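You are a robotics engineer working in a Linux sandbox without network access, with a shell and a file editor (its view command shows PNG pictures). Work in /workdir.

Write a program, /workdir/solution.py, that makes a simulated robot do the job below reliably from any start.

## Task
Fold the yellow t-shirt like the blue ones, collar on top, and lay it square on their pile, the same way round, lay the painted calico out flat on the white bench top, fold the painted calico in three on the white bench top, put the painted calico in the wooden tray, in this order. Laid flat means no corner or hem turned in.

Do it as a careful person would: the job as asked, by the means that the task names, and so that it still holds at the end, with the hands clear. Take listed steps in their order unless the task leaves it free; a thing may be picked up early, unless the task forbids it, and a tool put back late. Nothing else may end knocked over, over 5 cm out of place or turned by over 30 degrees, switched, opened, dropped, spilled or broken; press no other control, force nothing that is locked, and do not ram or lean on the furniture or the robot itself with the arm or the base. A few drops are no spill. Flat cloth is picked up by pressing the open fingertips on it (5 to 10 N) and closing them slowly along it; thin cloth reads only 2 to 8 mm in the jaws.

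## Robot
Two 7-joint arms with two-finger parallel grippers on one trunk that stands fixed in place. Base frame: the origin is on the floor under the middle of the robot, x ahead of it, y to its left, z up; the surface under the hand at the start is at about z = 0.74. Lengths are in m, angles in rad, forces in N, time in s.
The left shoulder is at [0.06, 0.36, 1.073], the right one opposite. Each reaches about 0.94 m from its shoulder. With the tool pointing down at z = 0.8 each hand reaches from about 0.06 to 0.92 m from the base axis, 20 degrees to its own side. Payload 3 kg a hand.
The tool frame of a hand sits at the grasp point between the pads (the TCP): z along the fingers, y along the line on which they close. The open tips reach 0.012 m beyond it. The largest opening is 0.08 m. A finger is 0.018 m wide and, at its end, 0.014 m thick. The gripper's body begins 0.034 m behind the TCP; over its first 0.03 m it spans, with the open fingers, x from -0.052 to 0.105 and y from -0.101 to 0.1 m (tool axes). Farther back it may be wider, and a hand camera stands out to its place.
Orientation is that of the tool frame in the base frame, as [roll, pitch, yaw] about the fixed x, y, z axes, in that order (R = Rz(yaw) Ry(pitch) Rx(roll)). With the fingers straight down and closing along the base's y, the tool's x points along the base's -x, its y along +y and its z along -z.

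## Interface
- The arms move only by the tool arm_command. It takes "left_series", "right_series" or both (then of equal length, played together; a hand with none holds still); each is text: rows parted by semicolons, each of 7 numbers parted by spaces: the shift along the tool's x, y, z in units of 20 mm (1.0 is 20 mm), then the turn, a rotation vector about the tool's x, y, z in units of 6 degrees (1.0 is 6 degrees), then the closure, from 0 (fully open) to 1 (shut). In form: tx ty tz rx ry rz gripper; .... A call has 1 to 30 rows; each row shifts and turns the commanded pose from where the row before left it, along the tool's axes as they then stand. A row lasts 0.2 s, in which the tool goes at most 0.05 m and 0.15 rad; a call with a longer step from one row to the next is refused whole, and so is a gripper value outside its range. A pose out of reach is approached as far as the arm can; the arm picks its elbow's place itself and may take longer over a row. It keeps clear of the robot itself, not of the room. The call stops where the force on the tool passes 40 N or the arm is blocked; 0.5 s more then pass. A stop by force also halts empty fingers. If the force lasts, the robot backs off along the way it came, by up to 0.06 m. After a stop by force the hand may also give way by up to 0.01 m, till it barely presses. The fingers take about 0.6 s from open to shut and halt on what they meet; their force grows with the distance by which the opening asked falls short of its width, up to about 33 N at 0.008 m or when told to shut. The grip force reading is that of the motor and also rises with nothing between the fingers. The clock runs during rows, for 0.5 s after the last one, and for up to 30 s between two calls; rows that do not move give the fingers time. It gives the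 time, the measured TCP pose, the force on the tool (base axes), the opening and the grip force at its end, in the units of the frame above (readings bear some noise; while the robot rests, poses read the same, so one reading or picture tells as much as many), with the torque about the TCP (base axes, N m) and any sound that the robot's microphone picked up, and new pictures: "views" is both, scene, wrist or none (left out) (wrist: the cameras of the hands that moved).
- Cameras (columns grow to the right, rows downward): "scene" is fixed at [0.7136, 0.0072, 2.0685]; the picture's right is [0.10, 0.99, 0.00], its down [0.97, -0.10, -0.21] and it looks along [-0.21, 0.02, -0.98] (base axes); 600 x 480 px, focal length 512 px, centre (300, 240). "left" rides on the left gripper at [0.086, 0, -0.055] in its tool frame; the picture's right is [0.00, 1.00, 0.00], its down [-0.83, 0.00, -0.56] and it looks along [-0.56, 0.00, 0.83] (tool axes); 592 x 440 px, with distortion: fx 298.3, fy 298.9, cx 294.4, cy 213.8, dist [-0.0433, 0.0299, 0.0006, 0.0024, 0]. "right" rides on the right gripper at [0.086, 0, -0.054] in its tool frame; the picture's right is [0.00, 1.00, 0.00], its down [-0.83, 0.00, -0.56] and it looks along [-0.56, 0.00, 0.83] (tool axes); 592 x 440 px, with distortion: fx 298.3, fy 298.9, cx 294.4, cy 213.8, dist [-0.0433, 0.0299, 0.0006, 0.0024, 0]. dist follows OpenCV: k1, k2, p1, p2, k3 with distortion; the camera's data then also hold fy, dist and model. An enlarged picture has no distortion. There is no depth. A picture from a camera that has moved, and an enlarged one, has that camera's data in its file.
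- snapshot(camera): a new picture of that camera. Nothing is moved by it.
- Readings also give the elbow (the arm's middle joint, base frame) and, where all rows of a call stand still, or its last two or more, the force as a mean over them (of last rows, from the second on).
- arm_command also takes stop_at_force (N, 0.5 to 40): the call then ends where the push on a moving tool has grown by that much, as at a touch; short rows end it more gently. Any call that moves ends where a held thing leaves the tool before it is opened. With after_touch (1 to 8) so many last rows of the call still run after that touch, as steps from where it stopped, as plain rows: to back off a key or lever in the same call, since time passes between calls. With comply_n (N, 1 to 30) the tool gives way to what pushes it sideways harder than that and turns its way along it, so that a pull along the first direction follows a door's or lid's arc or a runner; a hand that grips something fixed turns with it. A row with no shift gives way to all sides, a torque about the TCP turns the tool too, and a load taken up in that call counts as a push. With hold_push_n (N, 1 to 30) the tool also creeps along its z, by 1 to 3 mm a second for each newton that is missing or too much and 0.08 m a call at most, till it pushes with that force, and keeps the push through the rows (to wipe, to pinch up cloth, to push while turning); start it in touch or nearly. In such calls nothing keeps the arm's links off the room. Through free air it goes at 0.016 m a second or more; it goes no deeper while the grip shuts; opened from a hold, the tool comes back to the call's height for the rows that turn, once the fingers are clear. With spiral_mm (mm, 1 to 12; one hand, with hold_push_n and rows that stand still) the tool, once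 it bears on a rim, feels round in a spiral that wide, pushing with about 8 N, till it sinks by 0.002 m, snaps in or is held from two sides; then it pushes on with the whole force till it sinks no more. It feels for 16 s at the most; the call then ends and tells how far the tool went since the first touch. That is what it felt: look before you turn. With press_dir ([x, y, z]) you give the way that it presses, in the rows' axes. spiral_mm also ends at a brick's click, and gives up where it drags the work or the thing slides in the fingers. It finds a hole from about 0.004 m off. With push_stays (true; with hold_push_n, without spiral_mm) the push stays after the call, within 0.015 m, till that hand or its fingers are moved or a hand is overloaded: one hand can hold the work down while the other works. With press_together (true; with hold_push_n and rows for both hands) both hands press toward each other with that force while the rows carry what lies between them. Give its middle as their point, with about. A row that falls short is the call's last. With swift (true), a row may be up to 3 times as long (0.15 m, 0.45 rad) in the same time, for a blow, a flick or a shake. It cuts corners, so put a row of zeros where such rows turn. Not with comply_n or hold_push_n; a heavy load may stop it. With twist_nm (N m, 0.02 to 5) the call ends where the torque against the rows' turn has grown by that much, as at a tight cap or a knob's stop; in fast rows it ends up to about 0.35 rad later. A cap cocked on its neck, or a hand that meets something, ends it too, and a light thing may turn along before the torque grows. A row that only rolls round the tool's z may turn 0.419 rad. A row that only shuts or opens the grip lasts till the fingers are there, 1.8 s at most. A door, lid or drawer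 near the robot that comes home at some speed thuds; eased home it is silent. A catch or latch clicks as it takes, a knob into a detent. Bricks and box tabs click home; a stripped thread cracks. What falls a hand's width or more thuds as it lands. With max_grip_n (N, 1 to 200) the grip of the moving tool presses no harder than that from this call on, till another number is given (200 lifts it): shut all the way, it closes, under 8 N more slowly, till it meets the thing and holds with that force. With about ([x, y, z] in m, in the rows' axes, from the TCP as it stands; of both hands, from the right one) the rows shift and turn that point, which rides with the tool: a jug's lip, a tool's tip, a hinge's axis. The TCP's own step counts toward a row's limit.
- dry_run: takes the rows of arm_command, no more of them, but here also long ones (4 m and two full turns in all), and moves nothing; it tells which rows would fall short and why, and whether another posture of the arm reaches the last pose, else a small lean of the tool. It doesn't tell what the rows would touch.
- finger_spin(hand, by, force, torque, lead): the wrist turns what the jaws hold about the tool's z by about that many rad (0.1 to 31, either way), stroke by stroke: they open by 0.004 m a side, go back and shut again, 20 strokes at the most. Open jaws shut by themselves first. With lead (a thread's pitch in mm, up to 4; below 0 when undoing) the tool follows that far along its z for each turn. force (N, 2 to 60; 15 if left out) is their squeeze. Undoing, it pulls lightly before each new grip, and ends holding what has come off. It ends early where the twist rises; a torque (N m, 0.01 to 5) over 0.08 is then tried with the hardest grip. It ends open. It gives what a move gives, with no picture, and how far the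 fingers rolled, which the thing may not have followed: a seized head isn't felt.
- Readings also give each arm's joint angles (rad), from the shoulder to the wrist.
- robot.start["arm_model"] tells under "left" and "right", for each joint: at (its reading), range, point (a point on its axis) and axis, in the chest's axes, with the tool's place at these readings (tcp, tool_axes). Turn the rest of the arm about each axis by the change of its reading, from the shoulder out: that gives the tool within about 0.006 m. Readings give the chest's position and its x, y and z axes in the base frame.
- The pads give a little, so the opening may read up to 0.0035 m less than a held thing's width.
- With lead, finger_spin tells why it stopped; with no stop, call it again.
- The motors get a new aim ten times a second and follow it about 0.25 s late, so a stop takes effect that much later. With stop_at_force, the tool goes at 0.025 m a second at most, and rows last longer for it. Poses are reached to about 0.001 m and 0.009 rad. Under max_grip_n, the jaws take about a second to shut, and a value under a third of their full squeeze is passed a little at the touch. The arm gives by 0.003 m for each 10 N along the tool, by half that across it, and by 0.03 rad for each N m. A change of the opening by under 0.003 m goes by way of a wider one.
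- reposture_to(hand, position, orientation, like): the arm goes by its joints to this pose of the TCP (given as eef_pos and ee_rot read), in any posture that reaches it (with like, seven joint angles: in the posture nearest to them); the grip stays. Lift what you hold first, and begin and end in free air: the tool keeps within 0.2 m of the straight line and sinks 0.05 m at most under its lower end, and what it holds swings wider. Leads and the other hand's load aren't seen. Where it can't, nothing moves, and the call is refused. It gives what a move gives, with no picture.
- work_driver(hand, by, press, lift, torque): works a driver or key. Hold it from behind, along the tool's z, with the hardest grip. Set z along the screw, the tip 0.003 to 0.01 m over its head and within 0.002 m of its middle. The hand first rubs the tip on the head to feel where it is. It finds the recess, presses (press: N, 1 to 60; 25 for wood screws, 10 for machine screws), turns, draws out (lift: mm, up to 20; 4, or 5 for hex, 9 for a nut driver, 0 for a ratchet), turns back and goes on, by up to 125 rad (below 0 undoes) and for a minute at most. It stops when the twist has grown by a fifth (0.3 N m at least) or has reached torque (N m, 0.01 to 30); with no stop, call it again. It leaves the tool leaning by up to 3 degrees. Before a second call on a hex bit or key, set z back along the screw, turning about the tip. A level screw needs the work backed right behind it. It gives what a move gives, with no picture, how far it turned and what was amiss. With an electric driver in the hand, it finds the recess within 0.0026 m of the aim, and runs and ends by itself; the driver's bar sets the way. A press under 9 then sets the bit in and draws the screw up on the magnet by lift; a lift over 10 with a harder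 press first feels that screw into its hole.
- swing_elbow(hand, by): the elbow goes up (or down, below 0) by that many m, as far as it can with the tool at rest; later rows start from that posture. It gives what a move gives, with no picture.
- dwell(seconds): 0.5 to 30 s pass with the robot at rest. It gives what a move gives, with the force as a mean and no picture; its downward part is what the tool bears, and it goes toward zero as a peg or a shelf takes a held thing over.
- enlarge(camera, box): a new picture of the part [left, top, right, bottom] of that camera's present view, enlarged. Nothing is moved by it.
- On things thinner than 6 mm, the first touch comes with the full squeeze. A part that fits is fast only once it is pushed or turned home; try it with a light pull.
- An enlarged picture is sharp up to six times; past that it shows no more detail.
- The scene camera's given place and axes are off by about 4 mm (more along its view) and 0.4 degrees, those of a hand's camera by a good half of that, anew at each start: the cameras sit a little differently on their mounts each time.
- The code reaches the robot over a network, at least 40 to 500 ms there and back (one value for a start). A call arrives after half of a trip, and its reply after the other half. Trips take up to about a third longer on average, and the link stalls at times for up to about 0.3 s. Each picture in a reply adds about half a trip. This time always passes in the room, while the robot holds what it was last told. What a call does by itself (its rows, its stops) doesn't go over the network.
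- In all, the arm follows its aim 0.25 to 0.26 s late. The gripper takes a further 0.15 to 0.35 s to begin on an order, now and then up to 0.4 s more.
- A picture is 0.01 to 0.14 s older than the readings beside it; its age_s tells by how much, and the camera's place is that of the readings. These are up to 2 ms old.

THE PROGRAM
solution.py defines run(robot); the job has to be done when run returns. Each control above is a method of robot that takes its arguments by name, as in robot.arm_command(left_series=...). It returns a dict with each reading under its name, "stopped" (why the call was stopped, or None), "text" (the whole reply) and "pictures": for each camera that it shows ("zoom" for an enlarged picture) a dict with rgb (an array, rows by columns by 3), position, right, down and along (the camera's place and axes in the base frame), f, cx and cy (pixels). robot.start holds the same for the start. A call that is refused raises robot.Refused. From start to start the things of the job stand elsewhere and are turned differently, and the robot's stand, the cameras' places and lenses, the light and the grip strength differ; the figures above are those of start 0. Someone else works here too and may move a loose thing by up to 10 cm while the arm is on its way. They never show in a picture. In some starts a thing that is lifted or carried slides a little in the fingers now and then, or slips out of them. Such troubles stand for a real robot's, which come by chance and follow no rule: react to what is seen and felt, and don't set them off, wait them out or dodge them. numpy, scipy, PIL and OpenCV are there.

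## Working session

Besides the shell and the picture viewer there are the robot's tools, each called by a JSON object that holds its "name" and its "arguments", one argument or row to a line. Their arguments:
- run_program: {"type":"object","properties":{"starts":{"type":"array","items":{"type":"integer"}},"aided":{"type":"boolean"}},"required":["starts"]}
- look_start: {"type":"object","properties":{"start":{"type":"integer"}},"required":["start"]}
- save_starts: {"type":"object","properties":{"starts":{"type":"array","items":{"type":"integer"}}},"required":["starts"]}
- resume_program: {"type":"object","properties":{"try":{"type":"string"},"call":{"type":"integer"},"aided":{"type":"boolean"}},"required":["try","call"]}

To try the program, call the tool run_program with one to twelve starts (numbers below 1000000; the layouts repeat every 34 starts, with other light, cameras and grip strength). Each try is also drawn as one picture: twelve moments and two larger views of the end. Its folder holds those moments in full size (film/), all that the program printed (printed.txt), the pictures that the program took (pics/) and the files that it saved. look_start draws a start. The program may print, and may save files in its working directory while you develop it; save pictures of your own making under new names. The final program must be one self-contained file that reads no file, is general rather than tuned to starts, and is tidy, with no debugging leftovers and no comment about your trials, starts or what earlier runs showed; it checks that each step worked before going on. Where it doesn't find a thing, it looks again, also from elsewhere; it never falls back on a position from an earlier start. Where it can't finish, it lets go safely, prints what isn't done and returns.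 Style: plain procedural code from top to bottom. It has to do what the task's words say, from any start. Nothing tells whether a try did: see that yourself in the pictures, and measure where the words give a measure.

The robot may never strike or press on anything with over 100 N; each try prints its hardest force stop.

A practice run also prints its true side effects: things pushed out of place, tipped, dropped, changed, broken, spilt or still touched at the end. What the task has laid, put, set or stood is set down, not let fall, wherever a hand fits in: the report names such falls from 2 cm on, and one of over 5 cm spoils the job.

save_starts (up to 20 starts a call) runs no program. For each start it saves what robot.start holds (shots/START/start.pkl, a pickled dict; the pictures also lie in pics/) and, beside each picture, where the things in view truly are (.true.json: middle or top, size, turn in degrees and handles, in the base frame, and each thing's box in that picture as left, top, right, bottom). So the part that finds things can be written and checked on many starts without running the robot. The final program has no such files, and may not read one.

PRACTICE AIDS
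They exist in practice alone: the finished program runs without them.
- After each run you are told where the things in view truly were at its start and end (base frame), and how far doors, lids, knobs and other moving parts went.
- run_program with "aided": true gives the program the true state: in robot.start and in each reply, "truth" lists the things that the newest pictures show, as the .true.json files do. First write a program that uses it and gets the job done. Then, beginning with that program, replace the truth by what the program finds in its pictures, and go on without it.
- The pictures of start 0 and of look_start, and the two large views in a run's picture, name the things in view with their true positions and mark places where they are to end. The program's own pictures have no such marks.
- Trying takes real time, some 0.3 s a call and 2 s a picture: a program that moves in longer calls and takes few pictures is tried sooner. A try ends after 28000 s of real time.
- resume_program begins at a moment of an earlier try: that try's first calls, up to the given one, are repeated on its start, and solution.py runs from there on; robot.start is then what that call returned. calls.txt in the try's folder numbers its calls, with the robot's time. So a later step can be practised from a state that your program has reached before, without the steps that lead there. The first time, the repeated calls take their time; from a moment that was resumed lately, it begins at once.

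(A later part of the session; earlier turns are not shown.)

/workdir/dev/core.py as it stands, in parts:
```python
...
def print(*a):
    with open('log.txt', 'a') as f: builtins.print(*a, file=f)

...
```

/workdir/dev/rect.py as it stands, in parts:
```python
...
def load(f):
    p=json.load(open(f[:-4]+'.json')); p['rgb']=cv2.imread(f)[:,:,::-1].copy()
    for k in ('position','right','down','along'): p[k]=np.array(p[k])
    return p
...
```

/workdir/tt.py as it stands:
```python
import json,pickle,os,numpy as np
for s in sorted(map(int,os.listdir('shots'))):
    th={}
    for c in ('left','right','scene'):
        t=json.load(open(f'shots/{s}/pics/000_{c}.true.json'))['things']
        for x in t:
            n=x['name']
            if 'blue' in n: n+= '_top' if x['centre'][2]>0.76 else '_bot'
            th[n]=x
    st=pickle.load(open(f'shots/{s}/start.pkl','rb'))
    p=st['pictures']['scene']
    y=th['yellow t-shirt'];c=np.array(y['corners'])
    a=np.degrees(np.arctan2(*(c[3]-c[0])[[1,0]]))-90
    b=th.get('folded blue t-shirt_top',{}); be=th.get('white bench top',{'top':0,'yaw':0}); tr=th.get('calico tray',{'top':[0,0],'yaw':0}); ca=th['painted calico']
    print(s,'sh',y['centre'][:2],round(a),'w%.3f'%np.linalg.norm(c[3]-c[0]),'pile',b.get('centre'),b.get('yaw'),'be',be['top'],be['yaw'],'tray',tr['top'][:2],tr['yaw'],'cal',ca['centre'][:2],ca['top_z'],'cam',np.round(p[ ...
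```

```bash
cd /workdir && for s in 2 36 70 14 26; do echo "=== $s"; cut -c1-130 runs/010_start$s/log.txt | grep -v 'edge shift' | sed 's/t=[0-9]*\/[0-9]* n=[0-9]* //'; done; 
fs=""; for s in 0 13 34 19 24 2 36 70 14 26; do fs="$fs $(ls runs/010_start$s/pics/*zoom.png | tail -1)"; done
python3 dev/rect.py /tmp/a.png 5 0.2,0.57,-0.52,-0.13,0.79,0.001 $fs
```

```text
=== 2
variant {'bite': 0.028, 'margin': 0.01, 'rows': 5, 'carry': 1.0} H2 F1t
frame [-0.073  0.296 -0.144  0.185  0.163]
[pinched] | l 0.633 0.244 0.7545 Fz 7.7 gap 6.7 gf 3 | r 0.318 0.159 0.7542 Fz 7.3 gap 4.1 gf 22
[folded] | l 0.633 -0.011 0.7587 Fz 2.0 gap 3.5 gf 22 | r 0.316 0.073 0.7606 Fz 2.1 gap 4.1 gf 22
[slid] | l 0.681 0.001 0.7548 Fz 3.3 gap 60.5 gf 0 | r 0.400 0.111 0.7567 Fz 2.6 gap 59.7 gf 0
frame [-0.037  0.312 -0.079  0.175  0.087]
[pinched] | l 0.334 -0.059 0.7546 Fz 5.1 gap 2.2 gf 22 | r 0.649 -0.132 0.7544 Fz 7.9 gap 2.5 gf 22
[folded] | l 0.334 0.046 0.7604 Fz 1.8 gap 2.2 gf 22 | r 0.649 0.116 0.7599 Fz 2.6 gap 2.5 gf 22
strip [0.978 0.43  0.443 0.172 0.18 ]
[pinched] | l 0.337 0.146 0.7564 Fz 7.3 gap 3.3 gf 22 | r 0.339 0.007 0.7563 Fz 5.4 gap 3.6 gf 22
[halved] | l 0.700 0.152 0.7679 Fz 0.8 gap 3.3 gf 22 | r 0.703 0.010 0.7682 Fz 3.1 gap 3.6 gf 22
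packet [3.725 0.211 0.222 0.175 0.181]
[pinched] | r 0.624 0.135 0.7610 Fz 6.5 gap 8.3 gf 9
[lifted] | r 0.630 0.013 0.9844 Fz -1.0 gap 7.4 gf 8
[over] | r 0.398 -0.270 0.9754 Fz -0.3 gap 7.4 gf 8
[draped] | r 0.397 -0.428 0.8060 Fz 7.8 gap 8.1 gf 10
[end] t=129/1607 n=38
=== 36
variant {'bite': 0.03, 'margin': -0.002, 'rows': 5, 'carry': 1.0} C2 Z
frame [-0.05   0.3   -0.144  0.183  0.16 ]
[pinched] | l 0.635 0.248 0.7548 Fz 7.8 gap 1.7 gf 39 | r 0.323 0.157 0.7548 Fz 5.2 gap 4.3 gf 4
[folded] | l 0.635 -0.013 0.7611 Fz 7.7 gap 1.7 gf 39 | r 0.322 0.078 0.7609 Fz 2.3 gap 2.2 gf 39
[slid] | l 0.681 0.002 0.7549 Fz 3.4 gap 59.7 gf 0 | r 0.400 0.113 0.7542 Fz 6.1 gap 60.7 gf 0
frame [ 1.981  0.31  -0.115  0.121  0.069]
[pinched] | l 0.337 -0.081 0.7546 Fz 6.4 gap 4.4 gf 6 | r 0.654 -0.144 0.7549 Fz 6.5 gap 2.2 gf 39
[folded] | l 0.334 0.018 0.7606 Fz 2.4 gap 4.4 gf 6 | r 0.645 0.103 0.7616 Fz 2.6 gap 1.8 gf 39
strip [4.91  0.427 0.44  0.158 0.174]
[pinched] | l 0.694 0.148 0.7569 Fz 7.1 gap 5.7 gf 6 | r 0.713 0.013 0.7566 Fz 7.6 gap 1.9 gf 39
[halved] | l 0.356 0.120 0.7687 Fz 2.3 gap 5.7 gf 5 | r 0.361 -0.018 0.7682 Fz 1.8 gap 1.9 gf 39
packet [5.805 0.128 0.212 0.162 0.166]
[pinched] | r 0.391 0.049 0.7610 Fz 7.5 gap 4.4 gf 30
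[lifted] | r 0.235 0.031 1.0330 Fz -0.3 gap 4.4 gf 29
[over] | r 0.519 -0.365 1.0274 Fz -0.9 gap 3.9 gf 28
[draped] | r 0.314 -0.368 0.8050 Fz 3.0 gap 4.2 gf 28
REACH right (row 6: joint 4 at its end (1 is at the shoulder); short by 0.007 m and 0.0 rad)
REACH right (row 1: joint 4 at its end (1 is at the shoulder); short by 0.012 m and 0.0 rad)
POSTURE right [2.002, 0.771, -1.454, 3.033, 1.58, 0.766, -2.576] [ 0.304  -0.3677  0.8086]
[end] | r 0.304 -0.368 0.8086 Fz -0.2 gap 30.1 gf 0
=== 70
variant {'bite': 0.024, 'margin': 0.008, 'rows': 1} H2 F2
frame [-0.068  0.3   -0.147  0.182  0.163]
[pinched] | l 0.625 0.259 0.7544 Fz 6.9 gap 3.6 gf 34 | r 0.323 0.182 0.7545 Fz 5.7 gap 1.9 gf 33
[folded] | l 0.626 0.001 0.7601 Fz 3.5 gap 3.4 gf 32 | r 0.323 0.079 0.7600 Fz 0.5 gap 1.9 gf 33
[slid] | l 0.680 -0.002 0.7547 Fz 3.9 gap 60.2 gf 0 | r 0.401 0.109 0.7565 Fz 4.1 gap 59.6 gf 0
frame [-0.706  0.303 -0.065  0.195  0.093]
[pinched] | l 0.324 -0.064 0.7546 Fz 8.2 gap 0.1 gf 26 | r 0.625 -0.146 0.7545 Fz 7.1 gap 2.4 gf 33
[pinched] | l 0.325 -0.068 0.7545 Fz 9.0 gap 2.1 gf 33 | r 0.625 -0.143 0.7548 Fz 9.9 gap 8.2 gf 5
[folded] | l 0.325 0.042 0.7590 Fz -0.7 gap 2.1 gf 33 | r 0.628 0.111 0.7610 Fz 7.3 gap 3.8 gf 32
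strip [1.559 0.425 0.441 0.178 0.182]
[pinched] | l 0.307 0.141 0.7563 Fz 6.1 gap 3.2 gf 33 | r 0.303 0.000 0.7559 Fz 5.8 gap 2.8 gf 33
[halved] | l 0.669 0.154 0.7684 Fz 1.3 gap 3.2 gf 33 | r 0.680 0.009 0.7675 Fz 2.2 gap 2.8 gf 33
packet [0.97  0.219 0.23  0.184 0.187]
[pinched] | r 0.537 0.156 0.7608 Fz 8.3 gap 3.8 gf 33
[lifted] | r 0.539 0.026 0.9907 Fz -0.8 gap 3.7 gf 33
[over] | r 0.325 -0.265 0.9851 Fz -0.6 gap 3.7 gf 33
[draped] | r 0.327 -0.432 0.8064 Fz 1.6 gap 3.6 gf 33
[end] t=138/1658 n=42
=== 14
variant {'bite': 0.028, 'margin': 0.01, 'rows': 2} C2 Zt
frame [ 0.     0.297 -0.095  0.234  0.163]
[pinched] | l 0.621 0.312 0.7543 Fz 8.2 gap 2.0 gf 44 | r 0.319 0.229 0.7545 Fz 7.9 gap 2.2 gf 44
[folded] | l 0.620 0.055 0.7591 Fz 1.2 gap 2.0 gf 44 | r 0.320 0.135 0.7599 Fz 1.2 gap 2.2 gf 44
[slid] | l 0.680 0.050 0.7551 Fz 3.0 gap 60.4 gf 0 | r 0.400 0.161 0.7563 Fz 3.7 gap 59.7 gf 0
frame [-0.834  0.306 -0.017  0.246  0.097]
[pinched] | l 0.329 -0.016 0.7542 Fz 7.2 gap 3.2 gf 43 | r 0.630 -0.096 0.7543 Fz 7.1 gap 3.6 gf 15
[folded] | l 0.329 0.083 0.7615 Fz 1.5 gap 3.2 gf 44 | r 0.633 0.153 0.7599 Fz 4.2 gap 3.0 gf 14
strip [-0.409  0.43   0.444  0.19   0.194]
[slid] | l 0.384 0.039 0.7570 Fz 3.7 gap 59.7 gf 0 | r 0.665 0.038 0.7568 Fz 5.1 gap 60.2 gf 0
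strip [-0.225  0.431  0.443  0.19   0.194]
[pinched] | l 0.726 0.107 0.7563 Fz 6.8 gap 1.7 gf 19 | r 0.721 -0.029 0.7562 Fz 6.1 gap 1.5 gf 12
[halved] | l 0.367 0.107 0.7683 Fz 0.5 gap 1.5 gf 19 | r 0.370 -0.029 0.7657 Fz 0.6 gap 1.6 gf 12
packet [-1.439  0.139  0.217  0.195  0.197]
[pinched] | r 0.452 0.041 0.7635 Fz 7.3 gap 7.8 gf 20
[lifted] | r 0.295 0.044 1.0349 Fz 0.3 gap 7.1 gf 19
[over] | r 0.523 -0.297 1.0274 Fz -0.9 gap 6.7 gf 15
[draped] | r 0.318 -0.285 0.8057 Fz 9.2 gap 6.6 gf 15
REACH right (row 7: joint 4 at its end (1 is at the shoulder); short by 0.004 m and 0.0 rad)
REACH right (row 1: joint 4 at its end (1 is at the shoulder); short by 0.004 m and 0.0 rad)
POSTURE right [2.391, 0.909, -1.478, 3.032, 1.567, 0.901, -2.124] [ 0.2966 -0.2834  0.8163]
[end] | r 0.297 -0.283 0.8163 Fz 0.4 gap 30.3 gf 0
=== 26
variant {'bite': 0.032, 'margin': -0.004, 'rows': 2} C2 spint
frame [ 0.     0.295 -0.094  0.236  0.164]
[pinched] | l 0.626 0.303 0.7549 Fz 7.6 gap 2.2 gf 44 | r 0.317 0.218 0.7546 Fz 6.8 gap 2.0 gf 44
[folded] | l 0.624 0.064 0.7607 Fz 3.7 gap 2.2 gf 44 | r 0.316 0.148 0.7610 Fz 2.7 gap 2.0 gf 44
[slid] | l 0.680 0.052 0.7549 Fz 4.7 gap 59.4 gf 0 | r 0.400 0.162 0.7563 Fz 4.5 gap 60.0 gf 0
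frame [ 0.342  0.308 -0.029  0.235  0.097]
[pinched] | l 0.331 -0.012 0.7549 Fz 6.8 gap 3.6 gf 9 | r 0.642 -0.084 0.7549 Fz 7.0 gap 2.7 gf 44
[folded] | l 0.330 0.070 0.7612 Fz 3.9 gap 3.6 gf 9 | r 0.639 0.146 0.7624 Fz 2.5 gap 2.6 gf 44
strip [2.196 0.432 0.442 0.189 0.192]
[slid] | l 0.382 0.043 0.7569 Fz 3.9 gap 60.3 gf 0 | r 0.662 0.055 0.7570 Fz 2.4 gap 59.6 gf 0
strip [2.139 0.431 0.442 0.19  0.192]
[pinched] | l 0.707 0.126 0.7567 Fz 7.8 gap 5.5 gf 7 | r 0.720 -0.013 0.7560 Fz 6.3 gap 0.0 gf 34
[pinched] | l 0.709 0.124 0.7565 Fz 9.5 gap 2.9 gf 36 | r 0.724 -0.012 0.7561 Fz 9.1 gap 0.3 gf 2
[pinched] | l 0.709 0.126 0.7563 Fz 10.0 gap 4.1 gf 44 | r 0.731 -0.012 0.7562 Fz 8.6 gap 0.3 gf 24
[halved] | l 0.372 0.113 0.7710 Fz 1.2 gap 0.0 gf 34 | r 0.360 -0.027 0.7703 Fz -0.1 gap 0.0 gf 34
packet [2.566 0.415 0.433 0.191 0.195]
[slid] | r 0.481 0.000 0.7565 Fz 3.8 gap 79.9 gf 0
POSTURE right [-2.452, 1.031, 2.435, 2.147, -0.611, 1.84, 0.089] [ 0.3523 -0.5607  1.2504]
packet [-6.93   0.41   0.424  0.192  0.196]
[pinched] | r 0.467 -0.071 0.7572 Fz 5.5 gap 3.4 gf 39
[lifted] | r 0.483 0.061 0.9964 Fz -1.1 gap 3.3 gf 40
[over] | r 0.404 -0.207 0.9937 Fz -0.5 gap 3.3 gf 40
[draped] | r 0.405 -0.382 0.8047 Fz 0.7 gap 3.4 gf 40
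[end] t=220/2136 n=58
```

View /tmp/a.png

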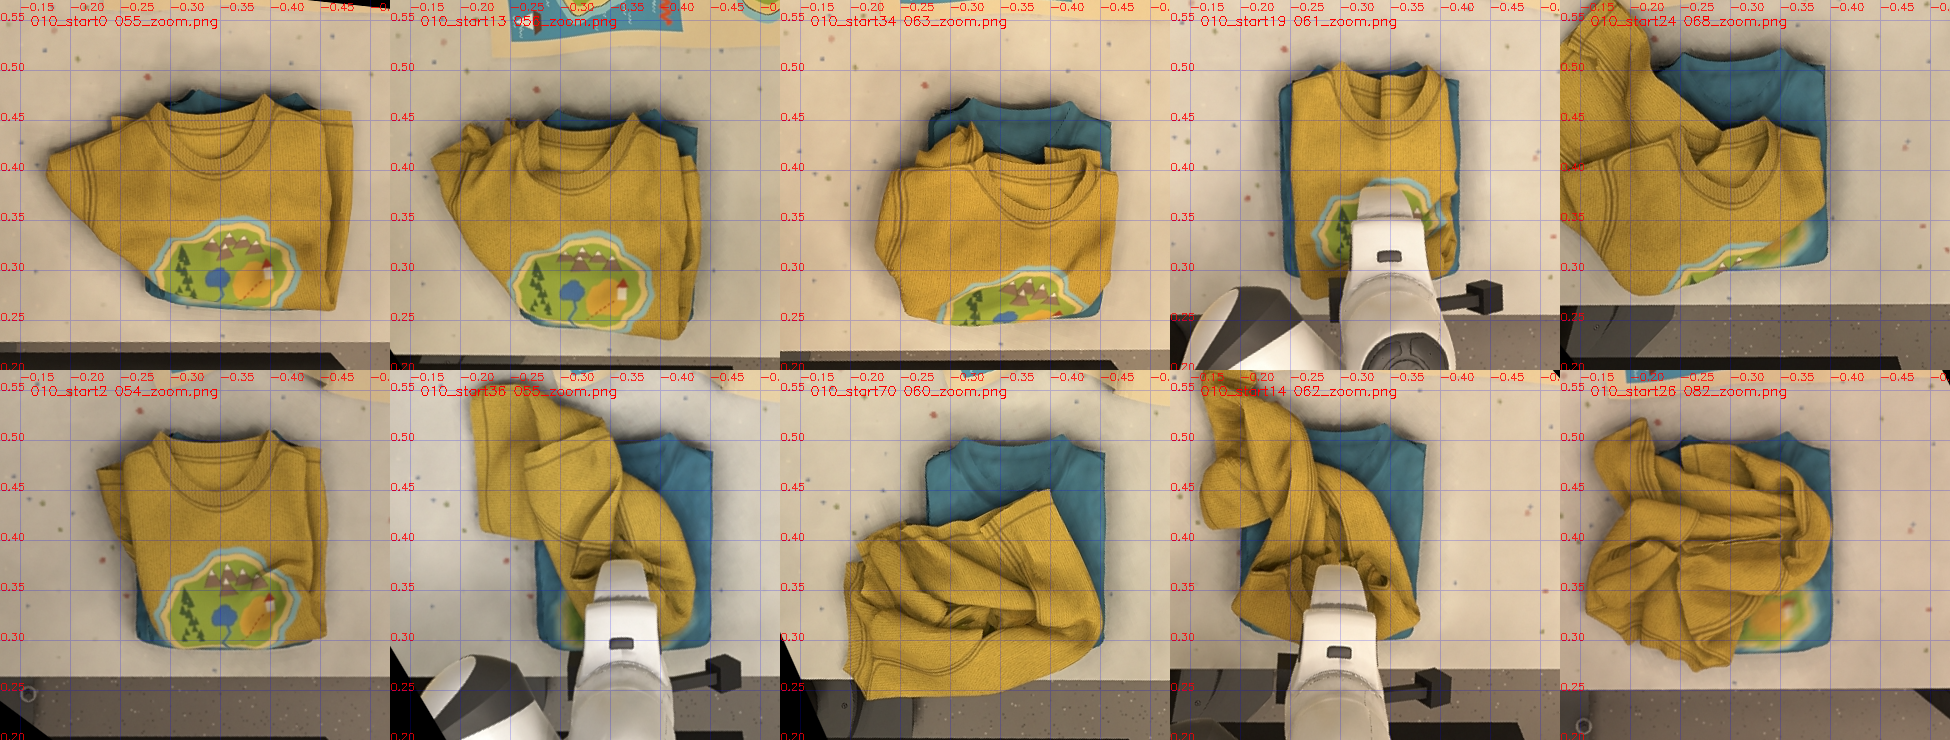

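```bash
cd /workdir && for s in 0 13 34 19 24 2 36 70 14 26; do echo $s $(ls runs/010_start$s/pics/*zoom.png | xargs -n1 basename); done
fs=""; for s in 0 13 34 19 24 2 36 70 14 26; do fs="$fs $(ls runs/010_start$s/pics/*zoom.png | sed -n 3p)"; done
python3 dev/rect.py /tmp/a.png 5 0.28,0.78,-0.07,0.28,0.745,0.001 $fs
```

```text
0 004_zoom.png 015_zoom.png 022_zoom.png 033_zoom.png 043_zoom.png 055_zoom.png
13 004_zoom.png 015_zoom.png 022_zoom.png 033_zoom.png 044_zoom.png 056_zoom.png
34 004_zoom.png 014_zoom.png 021_zoom.png 032_zoom.png 042_zoom.png 051_zoom.png 063_zoom.png
19 004_zoom.png 014_zoom.png 021_zoom.png 031_zoom.png 038_zoom.png 048_zoom.png 061_zoom.png
24 004_zoom.png 014_zoom.png 021_zoom.png 031_zoom.png 038_zoom.png 048_zoom.png 057_zoom.png 068_zoom.png
2 004_zoom.png 014_zoom.png 021_zoom.png 031_zoom.png 042_zoom.png 054_zoom.png
36 004_zoom.png 014_zoom.png 021_zoom.png 031_zoom.png 041_zoom.png 055_zoom.png
70 004_zoom.png 014_zoom.png 022_zoom.png 038_zoom.png 048_zoom.png 060_zoom.png
14 004_zoom.png 014_zoom.png 021_zoom.png 032_zoom.png 039_zoom.png 049_zoom.png 062_zoom.png
26 004_zoom.png 015_zoom.png 022_zoom.png 033_zoom.png 040_zoom.png 063_zoom.png 071_zoom.png 082_zoom.png
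```

View /tmp/a.png

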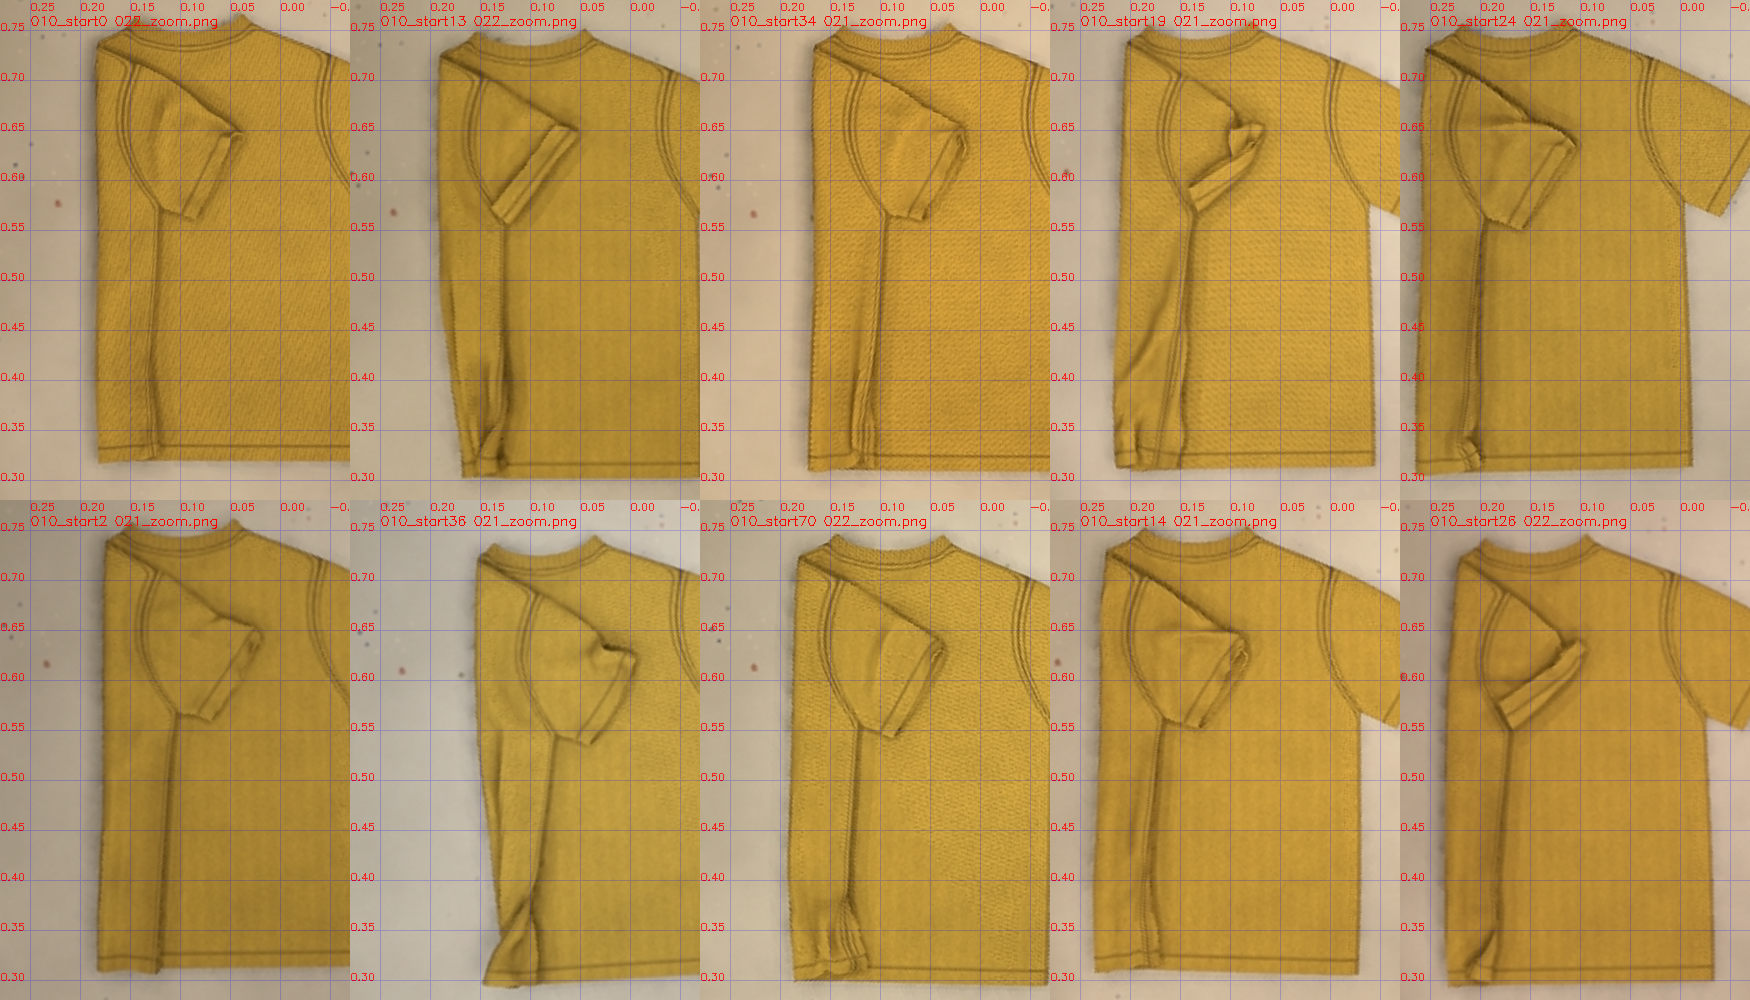

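```bash
cd /workdir && R=runs/010_start; python3 dev/rect.py /tmp/a.png 6 0.28,0.78,-0.08,0.22,0.745,0.001 ${R}0/pics/033_zoom.png ${R}34/pics/032_zoom.png ${R}2/pics/031_zoom.png ${R}14/pics/039_zoom.png ${R}19/pics/038_zoom.png ${R}13/pics/033_zoom.png ${R}0/pics/043_zoom.png ${R}34/pics/042_zoom.png ${R}2/pics/042_zoom.png ${R}14/pics/049_zoom.png ${R}19/pics/048_zoom.png ${R}13/pics/044_zoom.png
```

```text
(no output)
```

View /tmp/a.png

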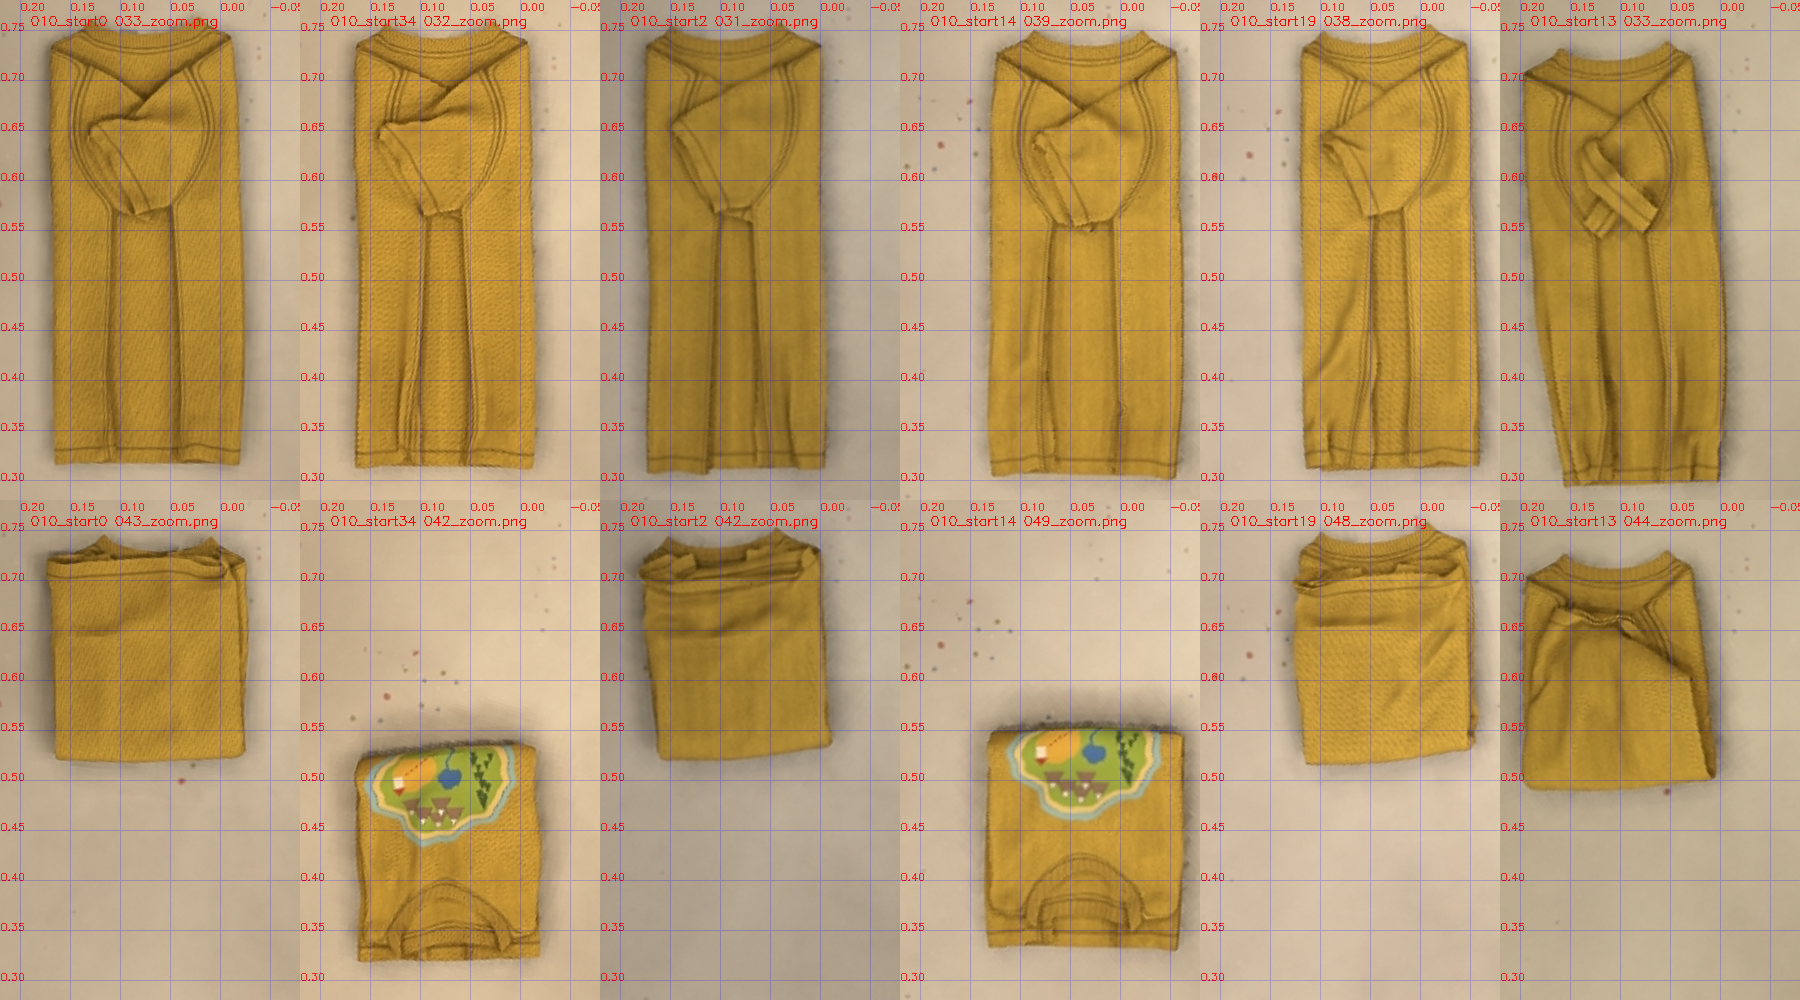

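View /workdir/runs/010_start19/film.png

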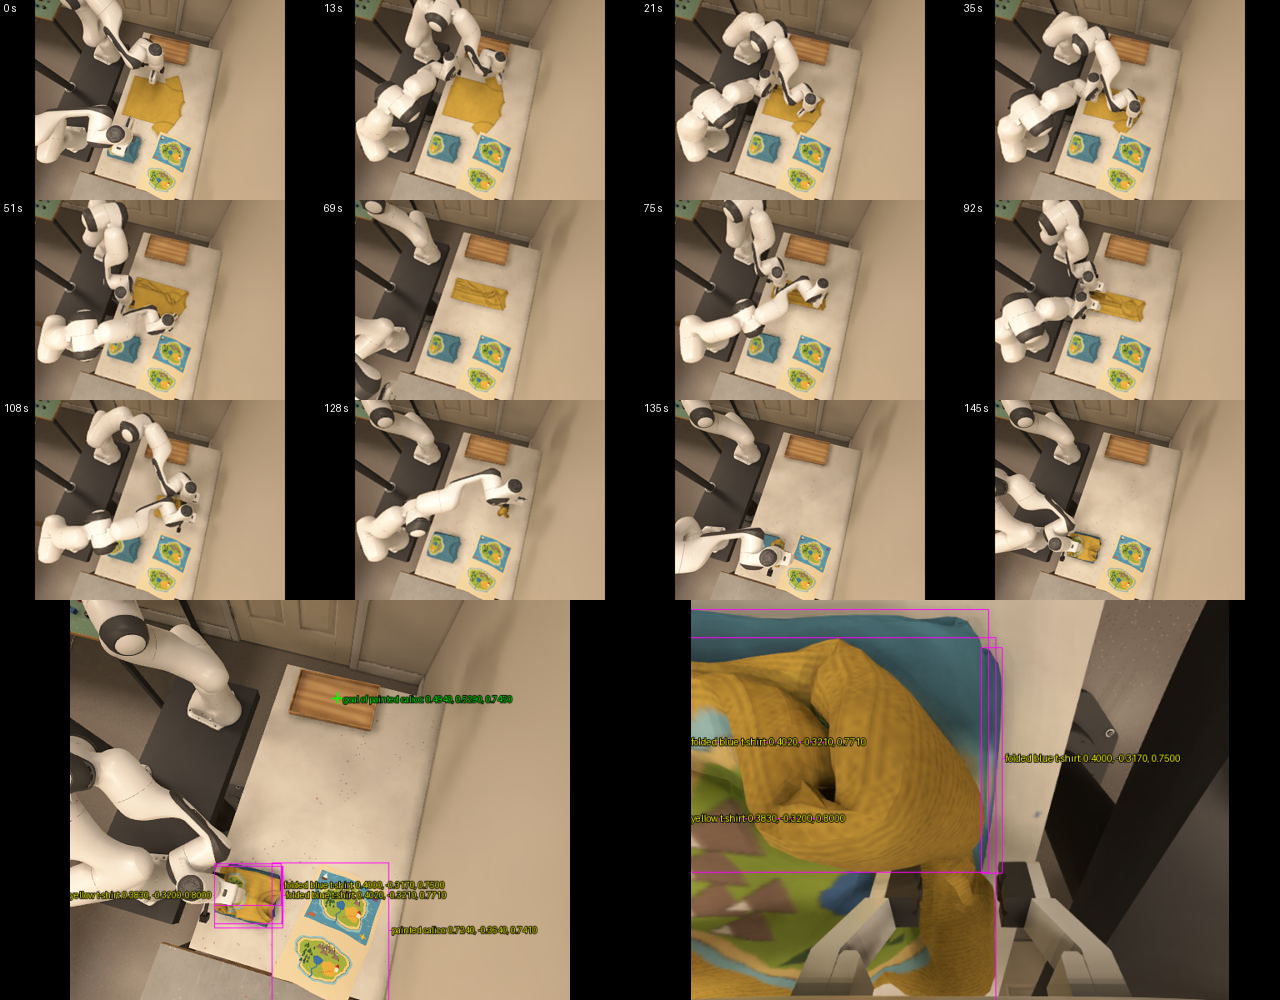

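```bash
cd /workdir && R=runs/010_start; ls ${R}19/pics | grep png | tr '\n' ' '; cat ${R}19/calls.txt | cut -c1-110 | tail -26;  python3 dev/rect.py /tmp/a.png 2 0.32,0.66,-0.17,0.17,0.75,0.001 ${R}34/pics/051_zoom.png ${R}24/pics/057_zoom.png; python3 - <<'E'
from PIL import Image
import glob
ims=[Image.open('/tmp/a.png').convert('RGB')]
for s in (19,0,2):
    f=sorted(glob.glob(f'/workdir/runs/010_start{s}/pics/*scene.png'))[-1]
    ims.append(Image.open(f).convert('RGB'))
M=Image.new('RGB',(1300,960))
M.paste(ims[0],(0,0)); M.paste(ims[1],(700,0)); M.paste(ims[2],(0,480)); M.paste(ims[3],(700,480)); M.save('/tmp/a.png')
E
```

```text
000_left.png 000_right.png 000_scene.png 001_left.png 001_right.png 004_zoom.png 005_left.png 005_right.png 008_left.png 008_right.png 014_zoom.png 021_zoom.png 022_left.png 022_right.png 025_left.png 025_right.png 031_zoom.png 038_zoom.png 039_left.png 039_right.png 042_left.png 042_right.png 048_zoom.png 049_right.png 052_right.png 056_scene.png 061_zoom.png 19 58.9 s arm_command
20 62.7 s arm_command
21 68.6 s arm_command
22 68.8 s enlarge
23 75.4 s arm_command
24 76.6 s arm_command
25 80.1 s arm_command
26 85.6 s arm_command
27 85.8 s enlarge
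28 90.6 s arm_command
29 92.1 s arm_command
30 95.6 s arm_command
31 100.5 s arm_command
32 108.3 s arm_command
33 113.4 s arm_command
34 113.6 s enlarge
35 119.2 s arm_command
36 120.6 s arm_command
37 125.0 s arm_command
38 128.2 s arm_command
39 131.3 s arm_command
40 134.6 s arm_command
41 140.6 s arm_command
42 143.6 s arm_command
43 144.5 s arm_command
44 144.6 s enlarge
```

View /tmp/a.png

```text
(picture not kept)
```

```bash
cd /workdir && python3 tt.py | cut -c1-150; python3 - <<'E'
import pickle
p=pickle.load(open('shots/0/start.pkl','rb'))
import json
print(json.dumps(p['arm_model']['right'])[:1800])
E
```

```text
0 sh [0.478, 0.02] 0 w0.333 pile [0.354, -0.372, 0.771] -93.0 be [0.547, 0.0, 0.74] -90.0 tray [0.384, 0.477] -3.0 cal [0.676, -0.444] 0.748 cam [0.71
1 sh [0.587, 0.088] 74 w0.357 pile [0.453, -0.261, 0.771] -87.0 be [0.647, 0.05, 0.74] -90.0 tray [0.517, 0.475] 0.0 cal [0.722, -0.366] 0.783 cam [ 0
2 sh [0.528, 0.02] 0 w0.333 pile [0.397, -0.367, 0.771] -89.0 be [0.597, 0.0, 0.74] -90.0 tray [0.732, 0.457] 2.0 cal [0.672, -0.416] 0.783 cam [ 0.68
3 sh [0.528, 0.12] 0 w0.333 pile [0.405, -0.263, 0.771] -89.0 be [0.597, 0.1, 0.74] -90.0 tray [0.599, 0.537] -6.0 cal [0.703, -0.319] 0.75 cam [0.64 
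4 sh [0.512, 0.134] 0 w0.333 pile [0.404, -0.272, 0.771] -86.0 be [0.597, 0.1, 0.74] -90.0 tray [0.467, 0.525] 0.0 cal [0.712, -0.326] 0.744 cam [ 0.5
5 sh [0.516, 0.088] -1 w0.333 pile [0.405, -0.328, 0.771] -88.0 be [0.597, 0.05, 0.74] -90.0 tray [0.467, 0.475] 0.0 cal [0.699, -0.347] 0.748 cam [0.
6 sh [0.478, 0.12] 0 w0.333 pile [0.353, -0.278, 0.771] -92.0 be [0.547, 0.1, 0.74] -90.0 tray [0.425, 0.549] -165.0 cal [0.686, -0.32] 0.748 cam [0.6
7 sh [0.578, 0.24] -1 w0.333 pile [0.451, -0.167, 0.771] -91.0 be [0.647, 0.2, 0.74] -90.0 tray [0.517, 0.625] 0.0 cal [0.752, -0.198] 0.749 cam [ 0.8
8 sh [0.588, 0.147] 0 w0.333 pile [0.46, -0.263, 0.771] -86.0 be [0.647, 0.1, 0.74] -90.0 tray [0.517, 0.525] 0.0 cal [0.767, -0.295] 0.748 cam [ 0.68
9 sh [0.578, 0.12] 0 w0.333 pile [0.453, -0.275, 0.771] -91.0 be [0.647, 0.1, 0.74] -90.0 tray [0.599, 0.573] -173.0 cal [0.759, -0.322] 0.75 cam [ 0.
10 sh [0.578, 0.17] 0 w0.333 pile [0.455, -0.232, 0.771] -89.0 be [0.647, 0.15, 0.74] -90.0 tray [0.596, 0.597] 7.0 cal [0.751, -0.248] 0.748 cam [ 0.
11 sh [0.566, 0.044] 1 w0.333 pile [0.449, -0.383, 0.771] -90.0 be [0.647, 0.0, 0.74] -90.0 tray [0.517, 0.425] 0.0 cal [0.754, -0.382] 0.75 cam [ 0.8
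12 sh [0.478, 0.12] 0 w0.333 pile [0.359, -0.242, 0.771] -89.0 be [0.547, 0.1, 0.74] -90.0 tray [0.51, 0.552] -168.0 cal [0.664, -0.326] 0.748 cam [ 0
13 sh [0.478, 0.02] 0 w0.333 pile [0.35, -0.357, 0.771] -89.0 be [0.547, 0.0, 0.74] -90.0 tray [0, 0] 0 cal [0.652, -0.435] 0.748 cam [ 0.72 -0.36  2.
14 sh [0.528, 0.07] 0 w0.333 pile [0.402, -0.289, 0.771] -93.0 be [0.597, 0.05, 0.74] -90.0 tray [0.602, 0.513] -180.0 cal [0.689, -0.356] 0.749 cam [
15 sh [0.578, 0.17] 0 w0.333 pile [0.455, -0.213, 0.771] -89.0 be [0.647, 0.15, 0.74] -90.0 tray [0.691, 0.604] -1.0 cal [0.762, -0.272] 0.748 cam [ 0
16 sh [0.578, 0.22] 0 w0.333 pile [0.451, -0.187, 0.771] -88.0 be [0.647, 0.2, 0.74] -90.0 tray [0.511, 0.655] 172.0 cal [0.744, -0.213] 0.75 cam [0.7
17 sh [0.578, 0.12] 0 w0.333 pile [0.453, -0.295, 0.771] -90.0 be [0.647, 0.1, 0.74] -90.0 tray [0.521, 0.565] -172.0 cal [0.75, -0.325] 0.748 cam [ 0
18 sh [0.458, 0.136] 3 w0.332 pile [0.357, -0.261, 0.771] -89.0 be [0.547, 0.1, 0.74] -90.0 tray [0.417, 0.525] 0.0 cal [0.694, -0.327] 0.743 cam [0.7
19 sh [0.528, 0.07] 0 w0.333 pile [0.402, -0.321, 0.771] -89.0 be [0.597, 0.05, 0.74] -90.0 tray [0.494, 0.529] 2.0 cal [0.724, -0.364] 0.749 cam [ 0.
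20 sh [0.443, 0.133] 1 w0.333 pile [0.353, -0.249, 0.771] -85.0 be [0.547, 0.1, 0.74] -90.0 tray [0.417, 0.525] 0.0 cal [0.65, -0.325] 0.748 cam [0.74
21 sh [0.528, 0.12] 0 w0.333 pile [0.395, -0.279, 0.771] -88.0 be [0.597, 0.1, 0.74] -90.0 tray [0.49, 0.539] -4.0 cal [0.697, -0.305] 0.75 cam [ 0.74
22 sh [0.581, 0.032] -1 w0.333 pile [0.401, -0.366, 0.771] -92.0 be [0.597, 0.0, 0.74] -90.0 tray [0.467, 0.425] 0.0 cal [0.702, -0.435] 0.748 cam [ 0
23 sh [0.478, 0.07] 0 w0.333 pile [0.355, -0.3, 0.771] -85.0 be [0.547, 0.05, 0.74] -90.0 tray [0.474, 0.455] -177.0 cal [0.657, -0.379] 0.748 cam [ 0
24 sh [0.528, 0.07] 0 w0.333 pile [0.409, -0.319, 0.771] -88.0 be [0.597, 0.05, 0.74] -90.0 tray [0.551, 0.478] -167.0 cal [0.704, -0.391] 0.747 cam [
25 sh [0.561, 0.028] 0 w0.333 pile [0.448, -0.338, 0.771] -90.0 be [0.647, 0.0, 0.74] -90.0 tray [0.517, 0.425] 0.0 cal [0.722, -0.416] 0.783 cam [ 0.
26 sh [0.528, 0.07] 0 w0.333 pile [0.405, -0.313, 0.771] -89.0 be [0.597, 0.05, 0.74] -90.0 tray [0.485, 0.492] 18.0 cal [0.697, -0.376] 0.749 cam [ 0
27 sh [0.521, 0.085] 1 w0.332 pile [0.405, -0.313, 0.771] -89.0 be [0.597, 0.05, 0.74] -90.0 tray [0.467, 0.475] 0.0 cal [0.716, -0.336] 0.747 cam [ 0
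28 sh [0.586, 0.185] 0 w0.333 pile [0.452, -0.241, 0.771] -91.0 be [0.647, 0.15, 0.74] -90.0 tray [0.517, 0.575] 0.0 cal [0.738, -0.236] 0.749 cam [0.
29 sh [0.552, 0.193] -1 w0.333 pile [0.452, -0.219, 0.771] -87.0 be [0.647, 0.15, 0.74] -90.0 tray [0.517, 0.575] 0.0 cal [0.742, -0.236] 0.748 cam [0
30 sh [0.621, 0.186] 0 w0.333 pile [0.455, -0.213, 0.771] -89.0 be [0.647, 0.15, 0.74] -90.0 tray [0.517, 0.575] 0.0 cal [0.773, -0.247] 0.749 cam [ 0
31 sh [0.578, 0.07] 0 w0.333 pile [0.45, -0.356, 0.771] -89.0 be [0.647, 0.05, 0.74] -90.0 tray [0.542, 0.486] 14.0 cal [0.78, -0.37] 0.748 cam [ 0.61
32 sh [0.562, 0.145] 1 w0.333 pile [0.459, -0.234, 0.771] -91.0 be [0.647, 0.1, 0.74] -90.0 tray [0.517, 0.525] 0.0 cal [0.753, -0.316] 0.744 cam [0.7
33 sh [0.561, 0.131] -1 w0.333 pile [0.455, -0.263, 0.771] -89.0 be [0.647, 0.1, 0.74] -90.0 tray [0.517, 0.525] 0.0 cal [0.766, -0.333] 0.743 cam [0.
34 sh [0.478, 0.02] 0 w0.333 pile [0.354, -0.372, 0.771] -93.0 be [0.547, 0.0, 0.74] -90.0 tray [0.384, 0.477] -3.0 cal [0.676, -0.444] 0.748 cam [ 0.
35 sh [0.587, 0.088] 74 w0.357 pile [0.453, -0.261, 0.771] -87.0 be [0.647, 0.05, 0.74] -90.0 tray [0.517, 0.475] 0.0 cal [0.722, -0.366] 0.783 cam [ 
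36 sh [0.528, 0.02] 0 w0.333 pile [0.397, -0.367, 0.771] -89.0 be [0.597, 0.0, 0.74] -90.0 tray [0.732, 0.457] 2.0 cal [0.672, -0.416] 0.783 cam [ 0.7
69 sh [0.587, 0.088] 74 w0.357 pile [0.453, -0.261, 0.771] -87.0 be [0.647, 0.05, 0.74] -90.0 tray [0.517, 0.475] 0.0 cal [0.722, -0.366] 0.783 cam [0
70 sh [0.528, 0.02] 0 w0.333 pile [0.397, -0.367, 0.771] -89.0 be [0.597, 0.0, 0.74] -90.0 tray [0.732, 0.457] 2.0 cal [0.672, -0.416] 0.783 cam [ 0.6
104 sh [0.528, 0.02] 0 w0.333 pile [0.397, -0.367, 0.771] -89.0 be [0.597, 0.0, 0.74] -90.0 tray [0.732, 0.457] 2.0 cal [0.672, -0.416] 0.783 cam [ 0.
{"at": [0.11484, -0.45309, 0.10856, 2.64976, 0.05864, 0.94335, 0.17837], "range": [[-2.86234, 2.86234], [-1.72788, 1.72788], [-2.86234, 2.86234], [0.10472, 3.03687], [-2.86234, 2.86234], [-0.57596, 3.12414], [-3.64774, 2.07694]], "point": [[0.06, -0.36, 0.0], [0.06, -0.36, 0.0], [-0.0774, -0.3759, 0.2841], [-0.0052, -0.3585, 0.32], [0.3475, -0.2901, 0.1613], [0.3475, -0.2901, 0.1613], [0.4341, -0.2745, 0.0543]], "axis": [[0.0, 0.0, 1.0], [-0.1146, 0.9934, 0.0], [-0.4349, -0.0502, 0.8991], [-0.2107, 0.9764, -0.0474], [0.7968, 0.1434, -0.587], [-0.1772, 0.9842, 0.0], [0.0001, 0.0, -1.0]], "slides": [false, false, false, false, false, false, false], "tcp": [0.4341, -0.2745, -0.0457], "tool_axes": [[-1.0, 0.0003, -0.0001], [0.0003, 1.0, 0.0], [0.0001, 0.0, -1.0]]}
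```

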